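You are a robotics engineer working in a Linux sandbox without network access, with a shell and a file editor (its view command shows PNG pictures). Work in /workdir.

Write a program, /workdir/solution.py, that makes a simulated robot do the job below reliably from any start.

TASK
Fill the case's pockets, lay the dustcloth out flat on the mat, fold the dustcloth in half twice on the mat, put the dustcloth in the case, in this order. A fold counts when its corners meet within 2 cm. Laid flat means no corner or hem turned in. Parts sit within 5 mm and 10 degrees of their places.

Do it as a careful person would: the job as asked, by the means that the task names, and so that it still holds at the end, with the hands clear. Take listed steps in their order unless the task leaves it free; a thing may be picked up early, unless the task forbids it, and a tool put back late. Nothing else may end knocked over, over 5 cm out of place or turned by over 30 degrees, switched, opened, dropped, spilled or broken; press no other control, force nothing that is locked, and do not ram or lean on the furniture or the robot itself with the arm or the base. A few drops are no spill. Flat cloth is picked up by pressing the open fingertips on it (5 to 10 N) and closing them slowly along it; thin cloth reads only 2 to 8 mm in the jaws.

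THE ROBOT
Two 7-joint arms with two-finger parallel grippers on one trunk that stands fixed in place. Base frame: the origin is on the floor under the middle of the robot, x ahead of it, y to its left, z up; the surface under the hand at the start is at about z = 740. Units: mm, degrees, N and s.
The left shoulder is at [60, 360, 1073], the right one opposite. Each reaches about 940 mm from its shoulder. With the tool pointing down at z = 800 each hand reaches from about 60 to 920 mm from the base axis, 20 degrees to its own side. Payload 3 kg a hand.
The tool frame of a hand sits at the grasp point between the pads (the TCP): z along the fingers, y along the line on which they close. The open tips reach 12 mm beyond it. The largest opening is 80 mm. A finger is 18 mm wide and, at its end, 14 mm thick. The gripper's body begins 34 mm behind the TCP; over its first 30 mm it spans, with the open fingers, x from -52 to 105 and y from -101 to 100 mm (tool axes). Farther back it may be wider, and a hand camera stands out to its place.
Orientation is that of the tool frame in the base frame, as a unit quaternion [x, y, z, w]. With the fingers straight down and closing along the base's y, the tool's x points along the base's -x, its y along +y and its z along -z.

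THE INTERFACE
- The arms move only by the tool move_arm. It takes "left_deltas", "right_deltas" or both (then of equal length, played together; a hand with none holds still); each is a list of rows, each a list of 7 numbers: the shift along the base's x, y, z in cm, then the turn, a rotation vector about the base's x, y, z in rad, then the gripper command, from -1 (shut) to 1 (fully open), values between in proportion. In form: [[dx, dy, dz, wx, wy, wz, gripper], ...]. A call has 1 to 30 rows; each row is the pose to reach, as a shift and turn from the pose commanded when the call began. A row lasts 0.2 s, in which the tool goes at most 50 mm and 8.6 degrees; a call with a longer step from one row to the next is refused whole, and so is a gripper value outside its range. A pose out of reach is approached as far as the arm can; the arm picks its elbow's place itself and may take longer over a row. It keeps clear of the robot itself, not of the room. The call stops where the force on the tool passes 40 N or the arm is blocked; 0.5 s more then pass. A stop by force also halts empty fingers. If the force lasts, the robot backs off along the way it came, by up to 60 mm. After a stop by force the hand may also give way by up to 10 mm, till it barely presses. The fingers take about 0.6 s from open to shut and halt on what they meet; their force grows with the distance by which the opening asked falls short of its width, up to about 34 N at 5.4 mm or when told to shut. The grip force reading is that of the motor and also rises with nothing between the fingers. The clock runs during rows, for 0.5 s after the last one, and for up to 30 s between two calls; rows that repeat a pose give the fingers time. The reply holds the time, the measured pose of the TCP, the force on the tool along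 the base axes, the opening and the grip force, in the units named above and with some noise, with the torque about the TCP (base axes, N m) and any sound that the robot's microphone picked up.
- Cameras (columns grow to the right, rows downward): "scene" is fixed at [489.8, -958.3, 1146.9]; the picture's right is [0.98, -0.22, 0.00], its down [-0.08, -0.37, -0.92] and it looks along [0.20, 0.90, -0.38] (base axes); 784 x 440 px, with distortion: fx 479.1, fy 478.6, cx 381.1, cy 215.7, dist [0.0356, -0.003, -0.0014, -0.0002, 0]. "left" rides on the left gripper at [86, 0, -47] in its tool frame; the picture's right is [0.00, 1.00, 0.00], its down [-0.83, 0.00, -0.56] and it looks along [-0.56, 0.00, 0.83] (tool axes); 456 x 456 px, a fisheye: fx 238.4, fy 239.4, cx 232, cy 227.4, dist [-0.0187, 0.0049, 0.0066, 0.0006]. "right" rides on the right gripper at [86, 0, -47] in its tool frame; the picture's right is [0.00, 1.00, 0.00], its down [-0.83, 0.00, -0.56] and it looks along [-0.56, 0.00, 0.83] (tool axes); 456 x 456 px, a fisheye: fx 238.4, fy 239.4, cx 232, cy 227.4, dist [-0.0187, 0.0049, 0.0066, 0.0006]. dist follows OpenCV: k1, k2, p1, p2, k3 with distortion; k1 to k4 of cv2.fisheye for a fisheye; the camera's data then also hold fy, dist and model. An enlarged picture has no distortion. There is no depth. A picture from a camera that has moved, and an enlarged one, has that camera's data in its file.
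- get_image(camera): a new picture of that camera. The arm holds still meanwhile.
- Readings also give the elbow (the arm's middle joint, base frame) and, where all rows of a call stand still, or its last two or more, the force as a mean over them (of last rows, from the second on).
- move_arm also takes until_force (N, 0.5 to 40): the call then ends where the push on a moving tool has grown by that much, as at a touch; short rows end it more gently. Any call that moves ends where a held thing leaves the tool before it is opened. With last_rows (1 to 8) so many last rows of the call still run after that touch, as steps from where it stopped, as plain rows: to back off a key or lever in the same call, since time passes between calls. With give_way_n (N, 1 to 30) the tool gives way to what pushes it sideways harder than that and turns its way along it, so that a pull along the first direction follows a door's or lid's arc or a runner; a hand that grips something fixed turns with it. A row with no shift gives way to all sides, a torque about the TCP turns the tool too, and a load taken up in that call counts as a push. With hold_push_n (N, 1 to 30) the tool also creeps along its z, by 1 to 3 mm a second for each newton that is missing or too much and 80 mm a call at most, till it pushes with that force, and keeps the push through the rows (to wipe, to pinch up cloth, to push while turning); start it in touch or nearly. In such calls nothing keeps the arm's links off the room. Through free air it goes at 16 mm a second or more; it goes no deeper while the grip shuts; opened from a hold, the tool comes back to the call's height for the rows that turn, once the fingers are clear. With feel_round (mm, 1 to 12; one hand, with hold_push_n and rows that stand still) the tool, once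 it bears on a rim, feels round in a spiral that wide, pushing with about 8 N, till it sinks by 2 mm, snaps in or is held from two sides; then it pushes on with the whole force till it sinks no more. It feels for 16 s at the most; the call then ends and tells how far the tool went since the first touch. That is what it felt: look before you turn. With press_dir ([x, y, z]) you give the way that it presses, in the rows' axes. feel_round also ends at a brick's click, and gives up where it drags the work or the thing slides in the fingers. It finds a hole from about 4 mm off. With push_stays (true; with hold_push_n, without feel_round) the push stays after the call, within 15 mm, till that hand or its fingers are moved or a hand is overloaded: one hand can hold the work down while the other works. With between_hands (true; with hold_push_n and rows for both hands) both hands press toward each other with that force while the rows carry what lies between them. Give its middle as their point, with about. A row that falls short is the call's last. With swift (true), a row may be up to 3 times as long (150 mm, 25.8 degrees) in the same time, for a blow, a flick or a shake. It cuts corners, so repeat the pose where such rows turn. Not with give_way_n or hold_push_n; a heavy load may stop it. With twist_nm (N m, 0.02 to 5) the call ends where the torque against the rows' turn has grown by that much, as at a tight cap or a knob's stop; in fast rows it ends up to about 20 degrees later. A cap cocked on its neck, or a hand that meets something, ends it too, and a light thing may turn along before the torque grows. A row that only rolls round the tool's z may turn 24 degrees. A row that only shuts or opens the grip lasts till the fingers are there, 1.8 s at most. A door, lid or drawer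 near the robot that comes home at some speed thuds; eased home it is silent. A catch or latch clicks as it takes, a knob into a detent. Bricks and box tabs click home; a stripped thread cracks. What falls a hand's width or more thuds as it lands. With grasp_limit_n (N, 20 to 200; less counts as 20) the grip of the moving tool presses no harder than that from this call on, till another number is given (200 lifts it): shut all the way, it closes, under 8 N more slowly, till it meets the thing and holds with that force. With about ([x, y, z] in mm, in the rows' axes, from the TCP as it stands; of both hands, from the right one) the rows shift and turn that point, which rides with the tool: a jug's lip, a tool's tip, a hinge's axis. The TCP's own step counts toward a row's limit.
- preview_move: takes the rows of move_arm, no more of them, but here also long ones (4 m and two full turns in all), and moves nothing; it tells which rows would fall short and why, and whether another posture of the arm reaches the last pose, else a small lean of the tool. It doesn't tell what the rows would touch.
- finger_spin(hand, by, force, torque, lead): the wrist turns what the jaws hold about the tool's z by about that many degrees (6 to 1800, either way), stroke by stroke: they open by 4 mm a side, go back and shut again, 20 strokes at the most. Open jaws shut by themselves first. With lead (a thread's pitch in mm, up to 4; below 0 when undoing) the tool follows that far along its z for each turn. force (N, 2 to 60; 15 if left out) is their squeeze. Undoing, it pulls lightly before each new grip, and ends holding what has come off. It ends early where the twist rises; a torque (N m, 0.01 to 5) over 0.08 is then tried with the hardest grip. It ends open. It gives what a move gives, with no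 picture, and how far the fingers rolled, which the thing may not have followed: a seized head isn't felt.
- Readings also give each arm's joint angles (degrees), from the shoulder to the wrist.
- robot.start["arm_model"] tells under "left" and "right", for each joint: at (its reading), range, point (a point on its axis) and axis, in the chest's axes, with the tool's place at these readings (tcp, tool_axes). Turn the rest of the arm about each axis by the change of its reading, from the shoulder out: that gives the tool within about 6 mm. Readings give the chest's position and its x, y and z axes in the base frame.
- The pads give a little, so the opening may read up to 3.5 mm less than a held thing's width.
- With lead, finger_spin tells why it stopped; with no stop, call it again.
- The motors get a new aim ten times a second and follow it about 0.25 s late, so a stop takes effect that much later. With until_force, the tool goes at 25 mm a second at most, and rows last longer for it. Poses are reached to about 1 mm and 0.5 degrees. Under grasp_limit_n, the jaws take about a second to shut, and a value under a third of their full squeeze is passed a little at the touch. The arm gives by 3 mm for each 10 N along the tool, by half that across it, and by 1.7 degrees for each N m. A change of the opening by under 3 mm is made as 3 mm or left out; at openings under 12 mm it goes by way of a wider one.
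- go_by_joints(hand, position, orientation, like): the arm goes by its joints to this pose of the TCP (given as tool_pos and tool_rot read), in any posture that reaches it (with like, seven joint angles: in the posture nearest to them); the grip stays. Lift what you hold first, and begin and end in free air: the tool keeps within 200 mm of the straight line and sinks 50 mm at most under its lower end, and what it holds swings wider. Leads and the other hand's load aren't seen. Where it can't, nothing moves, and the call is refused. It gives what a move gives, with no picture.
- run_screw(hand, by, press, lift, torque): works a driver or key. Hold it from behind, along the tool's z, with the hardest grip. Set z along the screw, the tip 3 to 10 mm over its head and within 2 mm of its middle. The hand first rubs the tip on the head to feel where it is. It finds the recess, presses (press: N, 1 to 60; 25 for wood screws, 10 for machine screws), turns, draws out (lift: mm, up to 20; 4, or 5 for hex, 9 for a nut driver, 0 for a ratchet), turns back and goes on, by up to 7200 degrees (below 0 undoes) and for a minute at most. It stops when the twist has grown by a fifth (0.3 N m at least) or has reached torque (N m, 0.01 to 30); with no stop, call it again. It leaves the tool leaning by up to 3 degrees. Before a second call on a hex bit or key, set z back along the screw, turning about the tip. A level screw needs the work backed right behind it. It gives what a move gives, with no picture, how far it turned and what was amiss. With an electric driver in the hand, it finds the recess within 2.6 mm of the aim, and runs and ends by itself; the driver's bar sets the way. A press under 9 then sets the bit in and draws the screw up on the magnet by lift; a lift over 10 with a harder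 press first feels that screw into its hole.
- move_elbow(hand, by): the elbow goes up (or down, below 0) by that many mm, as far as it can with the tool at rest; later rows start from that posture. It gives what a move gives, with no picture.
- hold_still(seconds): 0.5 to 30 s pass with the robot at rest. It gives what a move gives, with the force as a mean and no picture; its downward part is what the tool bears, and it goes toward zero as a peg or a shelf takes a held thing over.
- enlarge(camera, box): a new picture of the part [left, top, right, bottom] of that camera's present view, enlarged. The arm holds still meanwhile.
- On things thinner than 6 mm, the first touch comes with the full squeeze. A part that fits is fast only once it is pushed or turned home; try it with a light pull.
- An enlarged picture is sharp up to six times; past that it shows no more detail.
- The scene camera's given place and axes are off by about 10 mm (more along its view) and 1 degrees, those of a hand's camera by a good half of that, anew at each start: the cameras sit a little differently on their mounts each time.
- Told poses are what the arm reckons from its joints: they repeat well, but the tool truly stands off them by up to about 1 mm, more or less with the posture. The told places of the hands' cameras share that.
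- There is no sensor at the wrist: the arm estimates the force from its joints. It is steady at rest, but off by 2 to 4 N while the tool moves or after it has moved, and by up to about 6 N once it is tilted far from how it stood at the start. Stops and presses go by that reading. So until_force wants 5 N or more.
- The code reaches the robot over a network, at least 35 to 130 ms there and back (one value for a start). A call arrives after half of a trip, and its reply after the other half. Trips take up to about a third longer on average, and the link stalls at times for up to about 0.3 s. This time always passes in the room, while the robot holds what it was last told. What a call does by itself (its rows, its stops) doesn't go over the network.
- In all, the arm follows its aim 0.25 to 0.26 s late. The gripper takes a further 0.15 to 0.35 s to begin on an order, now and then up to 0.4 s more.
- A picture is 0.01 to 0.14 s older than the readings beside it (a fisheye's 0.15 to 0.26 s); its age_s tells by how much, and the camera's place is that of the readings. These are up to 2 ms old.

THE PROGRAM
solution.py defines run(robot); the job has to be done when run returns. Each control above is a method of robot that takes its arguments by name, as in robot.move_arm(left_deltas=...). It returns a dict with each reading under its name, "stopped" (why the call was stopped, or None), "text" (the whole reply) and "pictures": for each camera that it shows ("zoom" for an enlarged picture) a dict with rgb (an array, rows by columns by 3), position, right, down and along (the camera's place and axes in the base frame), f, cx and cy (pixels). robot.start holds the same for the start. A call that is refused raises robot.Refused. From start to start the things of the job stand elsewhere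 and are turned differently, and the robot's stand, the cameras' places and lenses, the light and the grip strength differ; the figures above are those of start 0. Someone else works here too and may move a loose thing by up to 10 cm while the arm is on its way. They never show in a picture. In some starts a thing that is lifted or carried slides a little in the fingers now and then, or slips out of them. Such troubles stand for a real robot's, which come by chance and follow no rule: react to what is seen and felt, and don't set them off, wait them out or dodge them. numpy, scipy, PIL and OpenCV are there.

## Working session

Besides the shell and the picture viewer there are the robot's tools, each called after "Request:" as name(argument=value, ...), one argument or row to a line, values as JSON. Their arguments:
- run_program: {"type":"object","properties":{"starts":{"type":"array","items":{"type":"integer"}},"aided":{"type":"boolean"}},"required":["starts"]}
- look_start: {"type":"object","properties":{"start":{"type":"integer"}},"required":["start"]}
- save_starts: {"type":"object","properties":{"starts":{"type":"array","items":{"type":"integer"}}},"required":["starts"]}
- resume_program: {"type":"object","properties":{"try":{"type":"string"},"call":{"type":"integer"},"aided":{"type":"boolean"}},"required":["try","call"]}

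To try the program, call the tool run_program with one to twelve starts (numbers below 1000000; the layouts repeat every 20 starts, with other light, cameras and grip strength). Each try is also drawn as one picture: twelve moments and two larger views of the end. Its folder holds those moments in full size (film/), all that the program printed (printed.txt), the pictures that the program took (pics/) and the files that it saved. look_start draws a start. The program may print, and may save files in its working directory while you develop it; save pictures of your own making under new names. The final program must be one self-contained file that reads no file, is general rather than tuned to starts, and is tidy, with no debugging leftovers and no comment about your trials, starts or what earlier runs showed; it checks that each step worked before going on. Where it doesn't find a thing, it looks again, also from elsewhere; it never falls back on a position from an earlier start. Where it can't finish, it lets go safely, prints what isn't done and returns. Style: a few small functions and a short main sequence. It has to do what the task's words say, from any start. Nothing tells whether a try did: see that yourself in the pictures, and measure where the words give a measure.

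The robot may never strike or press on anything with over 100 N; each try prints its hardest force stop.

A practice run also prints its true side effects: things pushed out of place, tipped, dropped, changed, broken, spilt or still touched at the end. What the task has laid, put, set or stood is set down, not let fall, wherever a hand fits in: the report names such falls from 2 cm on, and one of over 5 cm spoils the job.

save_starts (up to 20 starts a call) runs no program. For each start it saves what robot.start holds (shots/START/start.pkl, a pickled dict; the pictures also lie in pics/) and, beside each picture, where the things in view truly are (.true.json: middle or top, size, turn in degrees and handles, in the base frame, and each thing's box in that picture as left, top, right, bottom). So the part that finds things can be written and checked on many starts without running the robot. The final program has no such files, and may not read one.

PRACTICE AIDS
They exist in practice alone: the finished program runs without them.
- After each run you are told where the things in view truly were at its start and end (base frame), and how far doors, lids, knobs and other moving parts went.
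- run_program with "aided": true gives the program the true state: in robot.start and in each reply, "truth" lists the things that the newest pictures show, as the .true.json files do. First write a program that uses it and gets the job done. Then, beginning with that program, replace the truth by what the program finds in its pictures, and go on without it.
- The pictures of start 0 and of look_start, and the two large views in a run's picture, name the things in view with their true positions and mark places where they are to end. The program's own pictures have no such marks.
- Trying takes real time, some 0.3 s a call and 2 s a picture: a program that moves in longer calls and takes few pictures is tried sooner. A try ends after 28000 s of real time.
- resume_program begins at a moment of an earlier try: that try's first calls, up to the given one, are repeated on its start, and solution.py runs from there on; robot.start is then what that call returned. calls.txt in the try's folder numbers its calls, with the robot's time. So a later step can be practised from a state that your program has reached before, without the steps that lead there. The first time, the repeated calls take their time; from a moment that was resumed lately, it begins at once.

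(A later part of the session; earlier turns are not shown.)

```bash
cd /workdir; ls -la . dev dev/src; wc -l dev/src/*.py; cat dev/build.py; cat dev/debug.py
```

```text
.:
total 84
drwxr-xr-x   7 agent agent  4096 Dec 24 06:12 .
drwxr-xr-x  22 root  root   4096 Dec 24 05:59 ..
drwxr-xr-x   4 agent agent  4096 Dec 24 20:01 dev
drwxr-xr-x   2 agent agent  4096 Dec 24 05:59 pics
drwxr-xr-x 126 agent agent  4096 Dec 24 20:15 runs
drwxr-xr-x  22 agent agent  4096 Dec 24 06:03 shots
-rw-r--r--   1 agent agent 48636 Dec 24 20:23 solution.py
drwxr-xr-x   3 agent agent  4096 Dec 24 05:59 start0

dev:
total 132
drwxr-xr-x 4 agent agent  4096 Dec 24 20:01 .
drwxr-xr-x 7 agent agent  4096 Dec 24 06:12 ..
drwxr-xr-x 2 agent agent  4096 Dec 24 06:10 __pycache__
-rw-r--r-- 1 agent agent   556 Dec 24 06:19 build.py
-rw-r--r-- 1 agent agent  4005 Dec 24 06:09 cam.py
-rw-r--r-- 1 agent agent  3902 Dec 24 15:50 debug.py
-rwxr-xr-x 1 agent agent   290 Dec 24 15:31 last.sh
-rw-r--r-- 1 agent agent  2969 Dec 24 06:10 lib.py
-rw-r--r-- 1 agent agent   531 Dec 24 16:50 multi.py
-rw-r--r-- 1 agent agent   854 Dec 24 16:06 plan.py
-rw-r--r-- 1 agent agent  1092 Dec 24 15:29 sheet.py
-rw-r--r-- 1 agent agent 44394 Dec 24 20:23 sol.py
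drwxr-xr-x 2 agent agent  4096 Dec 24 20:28 src
-rw-r--r-- 1 agent agent   718 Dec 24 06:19 x1.py
-rw-r--r-- 1 agent agent   372 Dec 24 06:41 x2.py
-rw-r--r-- 1 agent agent 14093 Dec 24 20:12 x3.py
-rw-r--r-- 1 agent agent 13858 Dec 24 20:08 xp.py

dev/src:
total 96
drwxr-xr-x 2 agent agent  4096 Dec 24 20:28 .
drwxr-xr-x 4 agent agent  4096 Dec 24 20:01 ..
-rw-r--r-- 1 agent agent 15998 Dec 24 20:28 10_core.py
-rw-r--r-- 1 agent agent  9137 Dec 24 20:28 20_things.py
-rw-r--r-- 1 agent agent  6746 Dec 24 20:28 30_bench.py
-rw-r--r-- 1 agent agent 11064 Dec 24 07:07 40_parts.py
-rw-r--r-- 1 agent agent  5429 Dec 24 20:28 45_hold.py
-rw-r--r-- 1 agent agent  6193 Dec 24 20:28 50_sight.py
-rw-r--r-- 1 agent agent  8199 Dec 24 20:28 60_flat.py
-rw-r--r-- 1 agent agent  8777 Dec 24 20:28 70_fold.py
  376 dev/src/10_core.py
  194 dev/src/20_things.py
  123 dev/src/30_bench.py
  243 dev/src/40_parts.py
  127 dev/src/45_hold.py
  112 dev/src/50_sight.py
  160 dev/src/60_flat.py
  165 dev/src/70_fold.py
 1500 total
import sys,glob,re
src=''.join(open(f).read().rstrip('\n')+'\n\n\n' for f in sorted(glob.glob('/workdir/dev/src/*.py'))).rstrip('\n')+'\n'
open('/workdir/dev/sol.py','w').write(src+'\n\nif "say" not in globals():\n    def say(*a): pass\n')
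if len(sys.argv)>1 and sys.argv[1]=='final':
    src=re.sub(r'^ *say\(.*\n','',src,flags=re.M)
else:
    src+=open('/workdir/dev/debug.py').read()
    if len(sys.argv)>1: src+='\n'+open(sys.argv[1]).read()
    src+='\nrun = _wrap(run)\n'
compile(src,'solution.py','exec')
open('/workdir/solution.py','w').write(src)


# ======== DEV RECORDER
import pickle as _pk, time as _time
def _log(*a):
    with open('log.txt', 'a') as f: print(*a, file=f)
MAX_CALLS, MAX_REAL, VERBOSE = 900, 1500, 70
class _Rec:
    def __init__(s, robot):
        s._r = robot; s.start = robot.start; s.Refused = robot.Refused; s.shots = []; s.last = robot.start; s.n = 0; s.count = 0; s.t0 = _time.time(); s.tag = ''; s.truth = robot.start.get('truth')
    def __getattr__(s, name):
        f = getattr(s._r, name)
        def g(**k):
            if s.count > MAX_CALLS or _time.time() - s.t0 > MAX_REAL: raise SystemExit('dev limit')
            s.count += 1
            r = f(**k); s.n += 1
            if 'left_tool_pos' in r: s.last = r
            if r.get('truth'): s.truth = r['truth']
            if r.get('stopped') and 'as was asked' not in r['stopped']: _log('   [stop]', s.n, r['stopped'][:int(VERBOSE)], r.get('left_contact_force'), r.get('right_contact_force'))
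            if 'sound' in r.get('text', '') or 'short' in r.get('text', ''): _log('   [text]', s.n, [l[:10]+l[-75:] for l in r['text'].split('\n') if 'sound' in l or 'short' in l])
            for c, p in r.get('pictures', {}).items():
                p = dict(p); p['cam'] = k.get('camera'); p['tag'] = f'c{s.n} {s.tag}'; p['truth'] = r.get('truth'); p['call'] = s.n
                p['read'] = {a: b for a, b in s.last.items() if a not in ('pictures', 'text', 'arm_model', 'truth')}
                p['mount'] = getattr(_RIG[0], k.get('camera'), None).mount.copy() if _RIG and k.get('camera') in ('left', 'right') else None
                s.shots.append(p)
            return r
        return g
_RIG = []
_rig_init = Rig.__init__
def _init(self, robot):
    _rig_init(self, robot); _RIG[:] = [self]
Rig.__init__ = _init
def say(*a):
    r = _RIG[0].robot
    _log(f"[{r.n} t{r.last['time']}]", *[np.round(x, 1) if isinstance(x, (np.ndarray, float)) else x for x in a])
def truth(name):
    for t in _RIG[0].robot.truth or []:
        if t['name'] == name: return t
np.set_printoptions(suppress=True, linewidth=200)
def _wrap(fn):
    def run(robot):
        rec = _Rec(robot); t0 = _time.time()
        try: fn(rec)
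        finally:
            _pk.dump(rec.shots, open('shots.pkl', 'wb')); _log('real', round(_time.time() - t0), 'cpu', round(_time.process_time()))
    return run
import glob as _glob
def checkpoint(bench, name='cp', **extra):
    rig = bench.rig; rig.rest(0.5); r = rig.robot
    state = dict(time=r.last['time'], pos=vec(r.last['left_tool_pos'], r.last['right_tool_pos']), call=r.n, lens={c: dict(p) for c, p in r.start['pictures'].items()},
                 hands={h.name: (h.mount, h.grey, h.opening) for h in rig.hands}, mat=(bench.mat.at, bench.mat.rot.as_quat()), case=(bench.case.at, bench.case.rot.as_quat()),
                 parts={p.name: (q.at, q.rot.as_quat()) for p, q in bench.parts.items()}, extra=extra)
    _pk.dump(state, open(f'{name}_{r.n}.pkl', 'wb')); say('CHECKPOINT', name, r.n)
def restore(robot):
    best = None
    for f in _glob.glob('/workdir/runs/*/cp*.pkl'):
        s = _pk.load(open(f, 'rb'))
        d = abs(s['time'] - robot.start['time']) + norm(s['pos'] - vec(robot.start['left_tool_pos'], robot.start['right_tool_pos']))
        if best is None or d < best[0]: best = d, s, f
    d, s, f = best; _log('restored', f, d)
    robot.start = dict(robot.start, pictures=s['lens']); robot.n = s['call']
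    bench = Bench(Rig(robot)); P = lambda a: Pose(a[0], Rotation.from_quat(a[1]))
    for h in bench.rig.hands: h.mount, h.grey, h.opening = s['hands'][h.name]
    bench.mat, bench.case = P(s['mat']), P(s['case'])
    bench.parts = {p: P(s['parts'][p.name]) for p in PARTS if p.name in s['parts']}
    bench.extra = s['extra']
    return bench
def tcloth():
    t = truth('dustcloth')
    return t and (np.array(t['own_corners']), t.get('lies_open'))
def scene():
    _RIG[0].robot.get_image(camera='scene')
```

```bash
cd /workdir; cat dev/src/00* dev/src/10_core.py
```

```text
"""Fill the kit case's pockets, spread the dustcloth, fold it twice and stow it in the case.

Lengths are in mm and angles in degrees, in the robot's base frame. A hand's attitude is (facing, lean, roll):
the compass direction of its camera side, how far the fingers lean that way, and their sideways lean.
"""
from contextlib import suppress
from dataclasses import dataclass
from functools import cached_property
from itertools import combinations

import cv2
import numpy as np
from scipy.ndimage import maximum_filter1d
from scipy.optimize import least_squares
from scipy.spatial.transform import Rotation

UP = np.array([0.0, 0.0, 1.0])
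LENS = np.array([86.0, 0.0, -47.0])
CAMERA_AXES = np.array([[0, 1, 0], [-0.8275, 0, -0.5615], [-0.5615, 0, 0.8275]])
GAZE = np.array([-0.37, 0.0, 0.93])
FULL_OPENING = 80.0


class Trouble(Exception):
    """A step has failed in a way that the program cannot mend."""


class Mishap(Exception):
    """Something has slipped or was not where it seemed, so that the step has to be taken up anew."""


class Slip(Mishap):
    """A held thing has left the fingers."""


# ---------------------------------------------------------------- geometry

def vec(*parts):
    return np.hstack(parts).astype(float)


def norm(v):
    return np.linalg.norm(v, axis=-1)


def unit(v):
    return v / np.maximum(norm(v), 1e-9)[..., None]


def heading(angle):
    return np.stack([np.cos(np.radians(angle)), np.sin(np.radians(angle)), np.zeros_like(angle)], -1)


def bearing(v):
    return np.degrees(np.arctan2(v[..., 1], v[..., 0]))


def wrap(angle, period=360):
    return (angle + period / 2) % period - period / 2


def turn(yaw, pitch=0.0, roll=0.0):
    return Rotation.from_euler("ZYX", [yaw, pitch, roll], degrees=True)


def tool_turn(attitude):
    return Rotation.from_euler("ZXY", [attitude[0], attitude[2], -attitude[1]], degrees=True) * turn(0, 0, 180)


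def attitude_of(rot):
    facing, roll, pitch = (rot * turn(0, 0, 180)).as_euler("ZXY", degrees=True)
    return vec(facing, -pitch, roll)


def tipped(attitude, angle, way):
    """The attitude with the fingers swung by an angle toward a compass direction."""
    return attitude_of(Rotation.from_rotvec(np.radians(angle) * heading(way - 90.0)) * tool_turn(attitude))


def raised(waypoint, height):
    return waypoint + vec(0, 0, height, 0, 0, 0, 0)


def lattice(xs, ys, zs):
    return np.stack(np.meshgrid(xs, ys, zs, indexing="ij"), -1).reshape(-1, 3).astype(float)


def disc(radius):
    return cv2.getStructuringElement(cv2.MORPH_ELLIPSE, (2 * radius + 1, 2 * radius + 1))


def filled_hull(shape, px):
    hull = cv2.convexHull(np.round(np.clip(px, -1e4, 1e4) * 16).astype(np.int32))
    return cv2.fillConvexPoly(np.zeros(shape[:2], np.uint8), hull, 1, shift=4) > 0


def grown(mask, radius):
    """The mask widened by so many pixels, or narrowed if below zero."""
    return (cv2.dilate if radius > 0 else cv2.erode)(mask.astype(np.uint8), disc(abs(int(radius)))) > 0


def block(x, y, z):
    """The corners of a box of this size that stands on the origin."""
    return lattice([-x / 2, x / 2], [-y / 2, y / 2], [0, z])


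def rings(*levels, sides=36):
    """Points on circles about the z axis, each given as (radius, height)."""
    return np.vstack([radius * heading(np.arange(sides) * 360 / sides) + z * UP for radius, z in levels])


@dataclass
class Pose:
    at: np.ndarray
    rot: Rotation

    def __call__(self, points):
        return np.asarray(points) @ self.rot.as_matrix().T + self.at

    def __mul__(self, other):
        return Pose(self(other.at), self.rot * other.rot)

    def inverse(self):
        return Pose(-self.rot.inv().apply(self.at), self.rot.inv())

    @property
    def yaw(self):
        return bearing(self.rot.apply([1, 0, 0]))


class Plan:
    """A level raster about a point, for pictures and heights as seen from straight above."""

    def __init__(self, centre, half_x, half_y, cell):
        self.origin, self.cell = vec(centre[0] + half_x, centre[1] + half_y, centre[2]), cell
        self.shape = int(2 * half_x / cell), int(2 * half_y / cell)

    def world(self, px):
        px = np.asarray(px, float)
        return self.origin - self.cell * np.stack([px[..., 1], px[..., 0], 0 * px[..., 0]], -1)

    def pixels(self, points):
        return (self.origin - np.asarray(points))[..., 1::-1] / self.cell

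    @cached_property
    def points(self):
        return self.world(np.dstack(np.indices(self.shape)[::-1]))

    def footprint(self, points):
        return filled_hull(self.shape, self.pixels(points))


# ---------------------------------------------------------------- cameras

class View:
    """A picture with its camera; mount is the camera's true offset (shift, rotation vector) from its told place."""

    def __init__(self, picture, mount, grey=(1, 1, 1)):
        self.rgb, self.grey = np.ascontiguousarray(picture["rgb"]), np.float32(grey)
        self.focal = vec(picture["f"], picture.get("fy", picture["f"]))
        self.centre = vec(picture["cx"], picture["cy"])
        self.dist = np.array(picture["dist"], float) if picture.get("model") == "fisheye" else None
        axes = np.array([picture["right"], picture["down"], picture["along"]], float).T
        self.told = Pose(vec(picture["position"]), Rotation.from_matrix(axes))
        self.remount(mount)

    def remount(self, mount):
        pose = self.told * Pose(mount[:3], Rotation.from_rotvec(mount[3:]))
        self.at, self.axes = pose.at, pose.rot.as_matrix()

    def pixels(self, points):
        seen = (np.asarray(points, float) - self.at) @ self.axes
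        across, depth = seen[..., :2], seen[..., 2]
        if self.dist is None:
            return across / np.maximum(depth, 1e-3)[..., None] * self.focal + self.centre
        angle = np.minimum(np.arctan2(norm(across), depth), 1.4)
        radius = angle * np.polyval(vec(self.dist[::-1], 1), angle ** 2)
        return unit(across) * radius[..., None] * self.focal + self.centre

    def own_rays(self, px):
        flat = ((np.asarray(px, float) - self.centre) / self.focal).reshape(-1, 1, 2)
        if self.dist is not None:
            flat = cv2.fisheye.undistortPoints(flat, np.eye(3), self.dist)
        return unit(np.c_[flat.reshape(-1, 2), np.ones(len(flat))])

    def rays(self, px):
        return self.own_rays(px) @ self.axes.T

    def on_level(self, px, z):
        rays = self.rays(px)
        return self.at + rays * ((z - self.at[2]) / np.minimum(rays[:, 2:], -1e-3))

    def cast(self, points, z):
        """Where the points seem to lie on a level."""
        return self.at + (points - self.at) * ((z - self.at[2]) / np.minimum(points[:, 2:] - self.at[2], -30))

    def sample(self, points, image=None):
        px = self.pixels(points).astype(np.float32)
        return cv2.remap(self.rgb if image is None else image, px[..., 0], px[..., 1], cv2.INTER_LINEAR)

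    def colours(self, plan=None, blur=0.8):
        """White-balanced hue, saturation and brightness (the median being 1) of the picture or of its plan."""
        rgb = cv2.GaussianBlur(self.rgb / self.grey, (0, 0), blur)
        hue, saturation, value = cv2.split(cv2.cvtColor(self.sample(plan.points, rgb) if plan else rgb, cv2.COLOR_RGB2HSV))
        return hue, saturation, value / np.median(value[value > 0])

    def clear(self, points):
        """Which points are in the picture and not behind the camera's own hand, if that is open."""
        ray = unit((np.asarray(points, float) - self.at) @ self.axes)
        px = self.pixels(points)
        down = np.degrees(np.arctan2(ray[..., 1], ray[..., 2]))
        inside = np.all((px > 2) & (px < vec(self.rgb.shape[1::-1]) - 3), -1)
        return inside & (ray[..., 2] > 0.57) & ((down < 9) | ((down < 31) & (np.abs(ray[..., 0]) < 0.23)))


def fit_mount(views, plan):
    """The camera offset that makes rays to the same features meet best, or None if too few features match."""
    sift, found = cv2.SIFT_create(contrastThreshold=0.015, enable_precise_upscale=True), []
    for view in views:
        grey = cv2.cvtColor(view.sample(plan.points), cv2.COLOR_RGB2GRAY)
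        keys, codes = sift.detectAndCompute(grey, cv2.erode(view.clear(plan.points).astype(np.uint8), disc(4)))
        if len(keys) > 1:
            places = plan.world([key.pt for key in keys])
            found.append((view, view.own_rays(view.pixels(places)), places, codes))
    pairs = []
    for i, (one, rays, places, codes) in enumerate(found):
        for other, other_rays, other_places, other_codes in found[:i]:
            same = [(a.queryIdx, a.trainIdx) for a, b in cv2.BFMatcher().knnMatch(codes, other_codes, k=2)
                    if a.distance < 0.75 * b.distance and norm(places[a.queryIdx] - other_places[a.trainIdx]) < 60]
            if same:
                pairs.append((one, rays[np.array(same)[:, 0]], other, other_rays[np.array(same)[:, 1]]))

    def gaps(mount):
        for view in views:
            view.remount(mount)
        normals = [np.cross(a @ one.axes.T, b @ other.axes.T) for one, a, other, b in pairs]
        return vec(*[n @ (pair[0].at - pair[2].at) / np.maximum(norm(n), 0.02) for n, pair in zip(normals, pairs)],
                   mount / [20, 20, 20, 0.04, 0.04, 0.04])

    mount = np.zeros(6)
    for scale in (3, 1, 0.4):
        mount = least_squares(gaps, mount, loss="cauchy", f_scale=scale, x_scale=[1, 1, 1, .005, .005, .005]).x
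    return mount if np.sum(np.abs(gaps(mount)) < 1) > 60 else None


# ---------------------------------------------------------------- arms

class Hand:
    """One arm with its gripper and camera. A waypoint is (x, y, z, facing, lean, roll, opening)."""

    def __init__(self, rig, name, side):
        self.rig, self.name, self.side = rig, name, side
        self.shoulder = vec(rig.readings["chest position"]) + [60, 360 * side, 0]
        self.opening, self.mount, self.grey = FULL_OPENING, np.zeros(6), np.ones(3)

    def reading(self, what):
        return np.array(self.rig.readings[f"{self.name}_{what}"], float)

    @property
    def pose(self):
        return Pose(self.reading("tool_pos"), Rotation.from_quat(self.reading("tool_rot")))

    @property
    def here(self):
        return self.waypoint(self.pose.at, attitude_of(self.pose.rot))

    def wrist_middle(self, at):
        """The facing at which the last joint is in the middle of its range."""
        return bearing(vec(at) - self.shoulder) + 135 * self.side

    def waypoint(self, at, attitude, opening=None):
        middle = self.wrist_middle(at)
        return vec(at, middle + wrap(attitude[0] - middle), attitude[1:], self.opening if opening is None else opening)

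    def overreach(self, at, attitude):
        """By how much the wrist would be farther from the shoulder than a nearly straight arm allows."""
        along = tool_turn(attitude).apply(UP)
        flange = at - 207 * along - self.shoulder
        return np.hypot(flange @ along, norm(np.cross(flange, along)) - 88) - 700

    def reaches(self, at, attitude, slack=0):
        return self.overreach(at, attitude) < slack and abs(wrap(attitude[0] - self.wrist_middle(at))) < 155

    def drawn_in(self, waypoint):
        """The waypoint, brought level toward the shoulder if it lies beyond the arm's length."""
        for _ in range(3):
            excess = max(self.overreach(waypoint[:3], waypoint[3:6]) - 18, 0)
            waypoint = vec(waypoint[:2] - excess * unit(waypoint[:2] - self.shoulder[:2]), waypoint[2:])
        return waypoint

    def is_at(self, waypoint):
        askew = (tool_turn(waypoint[3:6]) * self.pose.rot.inv()).magnitude()
        return norm(self.pose.at - waypoint[:3]) < 8 and np.degrees(askew) < 3

    def toward(self, at=None, attitude=None, opening=None):
        here = self.here
        return self.waypoint(here[:3] if at is None else at, here[3:6] if attitude is None else attitude, opening)

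    def go(self, at=None, attitude=None, opening=None, **options):
        return self.rig.move({self: [self.toward(at, attitude, opening)]}, **options)

    def raise_elbow(self):
        self.rig.readings, self.rig.rested = self.rig.robot.move_elbow(hand=self.name, by=200), False

    def gazing(self, target, distance, attitude):
        """The waypoint from which the camera sees the target well clear of the fingers."""
        return self.waypoint(target - tool_turn(attitude).apply(LENS + distance * GAZE), attitude)

    def look(self, around=None):
        """A picture from the hand at rest: the whole view, or the part that holds the given points, enlarged."""
        if not self.rig.rested:
            self.rig.rest(0.5)
        if around is None:
            picture = self.rig.robot.get_image(camera=self.name)["pictures"][self.name]
        else:
            lens = self.rig.robot.start["pictures"][self.name]
            axes = self.pose.rot * Rotation.from_matrix(CAMERA_AXES.T)
            px = View({**lens, "position": self.pose(LENS), **dict(zip(("right", "down", "along"), axes.as_matrix().T))},
                      self.mount).pixels(around)
            side = min(lens["rgb"].shape[:2])
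            half = np.clip(np.ptp(px, axis=0).max() / 2, 40, side / 2)
            middle = np.clip((px.min(0) + px.max(0)) / 2, half, side - half)
            box = [int(edge) for edge in vec(middle - half, middle + half)]
            picture = self.rig.robot.enlarge(camera=self.name, box=box)["pictures"]["zoom"]
        return View(picture, self.mount, self.grey)


class Rig:
    """The robot with its latest readings."""

    def __init__(self, robot):
        self.robot, self.readings, self.rested = robot, robot.start, False
        self.left, self.right = Hand(self, "left", 1), Hand(self, "right", -1)
        self.hands = self.left, self.right

    def other(self, hand):
        return self.left if hand is self.right else self.right

    def rest(self, seconds):
        self.readings, self.rested = self.robot.hold_still(seconds=seconds), True

    def play(self, rows, **options):
        """Runs the hands through their waypoints, one a row; tells whether they got through without the touch asked for."""
        deltas = {}
        for hand, points in rows.items():
            pose = hand.pose
            deltas[hand.name + "_deltas"] = [
                vec((p[:3] - pose.at) / 10, (tool_turn(p[3:6]) * pose.rot.inv()).as_rotvec(),
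                    np.clip(2 * p[6] / FULL_OPENING - 1, -1, 1)).tolist() for p in points]
            hand.opening = points[-1][6]
        try:
            self.readings, self.rested = self.robot.move_arm(**deltas, **options), False
        except self.robot.Refused as refusal:
            raise Mishap(refusal) from refusal
        stop = self.readings["stopped"]
        if stop and "left the tool" in stop:
            raise Slip(stop)
        if stop and ("its limit" in stop or not options.keys() & {"until_force", "feel_round"}):
            raise Mishap(stop)
        return not stop

    def move(self, paths, speed=40.0, spin=6.5, **options):
        """Moves the hands together along paths with equally many waypoints, at speed mm and spin degrees a row."""
        corners = np.array([[hand.here, *path] for hand, path in paths.items()]).swapaxes(0, 1)
        rows = []
        for start, end in zip(corners, corners[1:]):
            way = end - start
            swing = np.hypot(np.abs(way[:, 3]) + np.abs(way[:, 5]), way[:, 4])
            count = int(np.ceil(max(norm(way[:, :3]).max() / speed, swing.max() / spin, 1)))
            rows += [[hand.drawn_in(w) for hand, w in zip(paths, start + way * k / count)] for k in range(1, count + 1)]
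        for chunk in np.array_split(np.array(rows), -(-len(rows) // 30)):
            if not self.play(dict(zip(paths, chunk.swapaxes(0, 1))), **options):
                return False
            if "hold_push_n" not in options and not all(hand.is_at(w) for hand, w in zip(paths, chunk[-1])):
                raise Mishap("a pose was out of reach")
        return Truecat: 'dev/src/00*': No such file or directory
```

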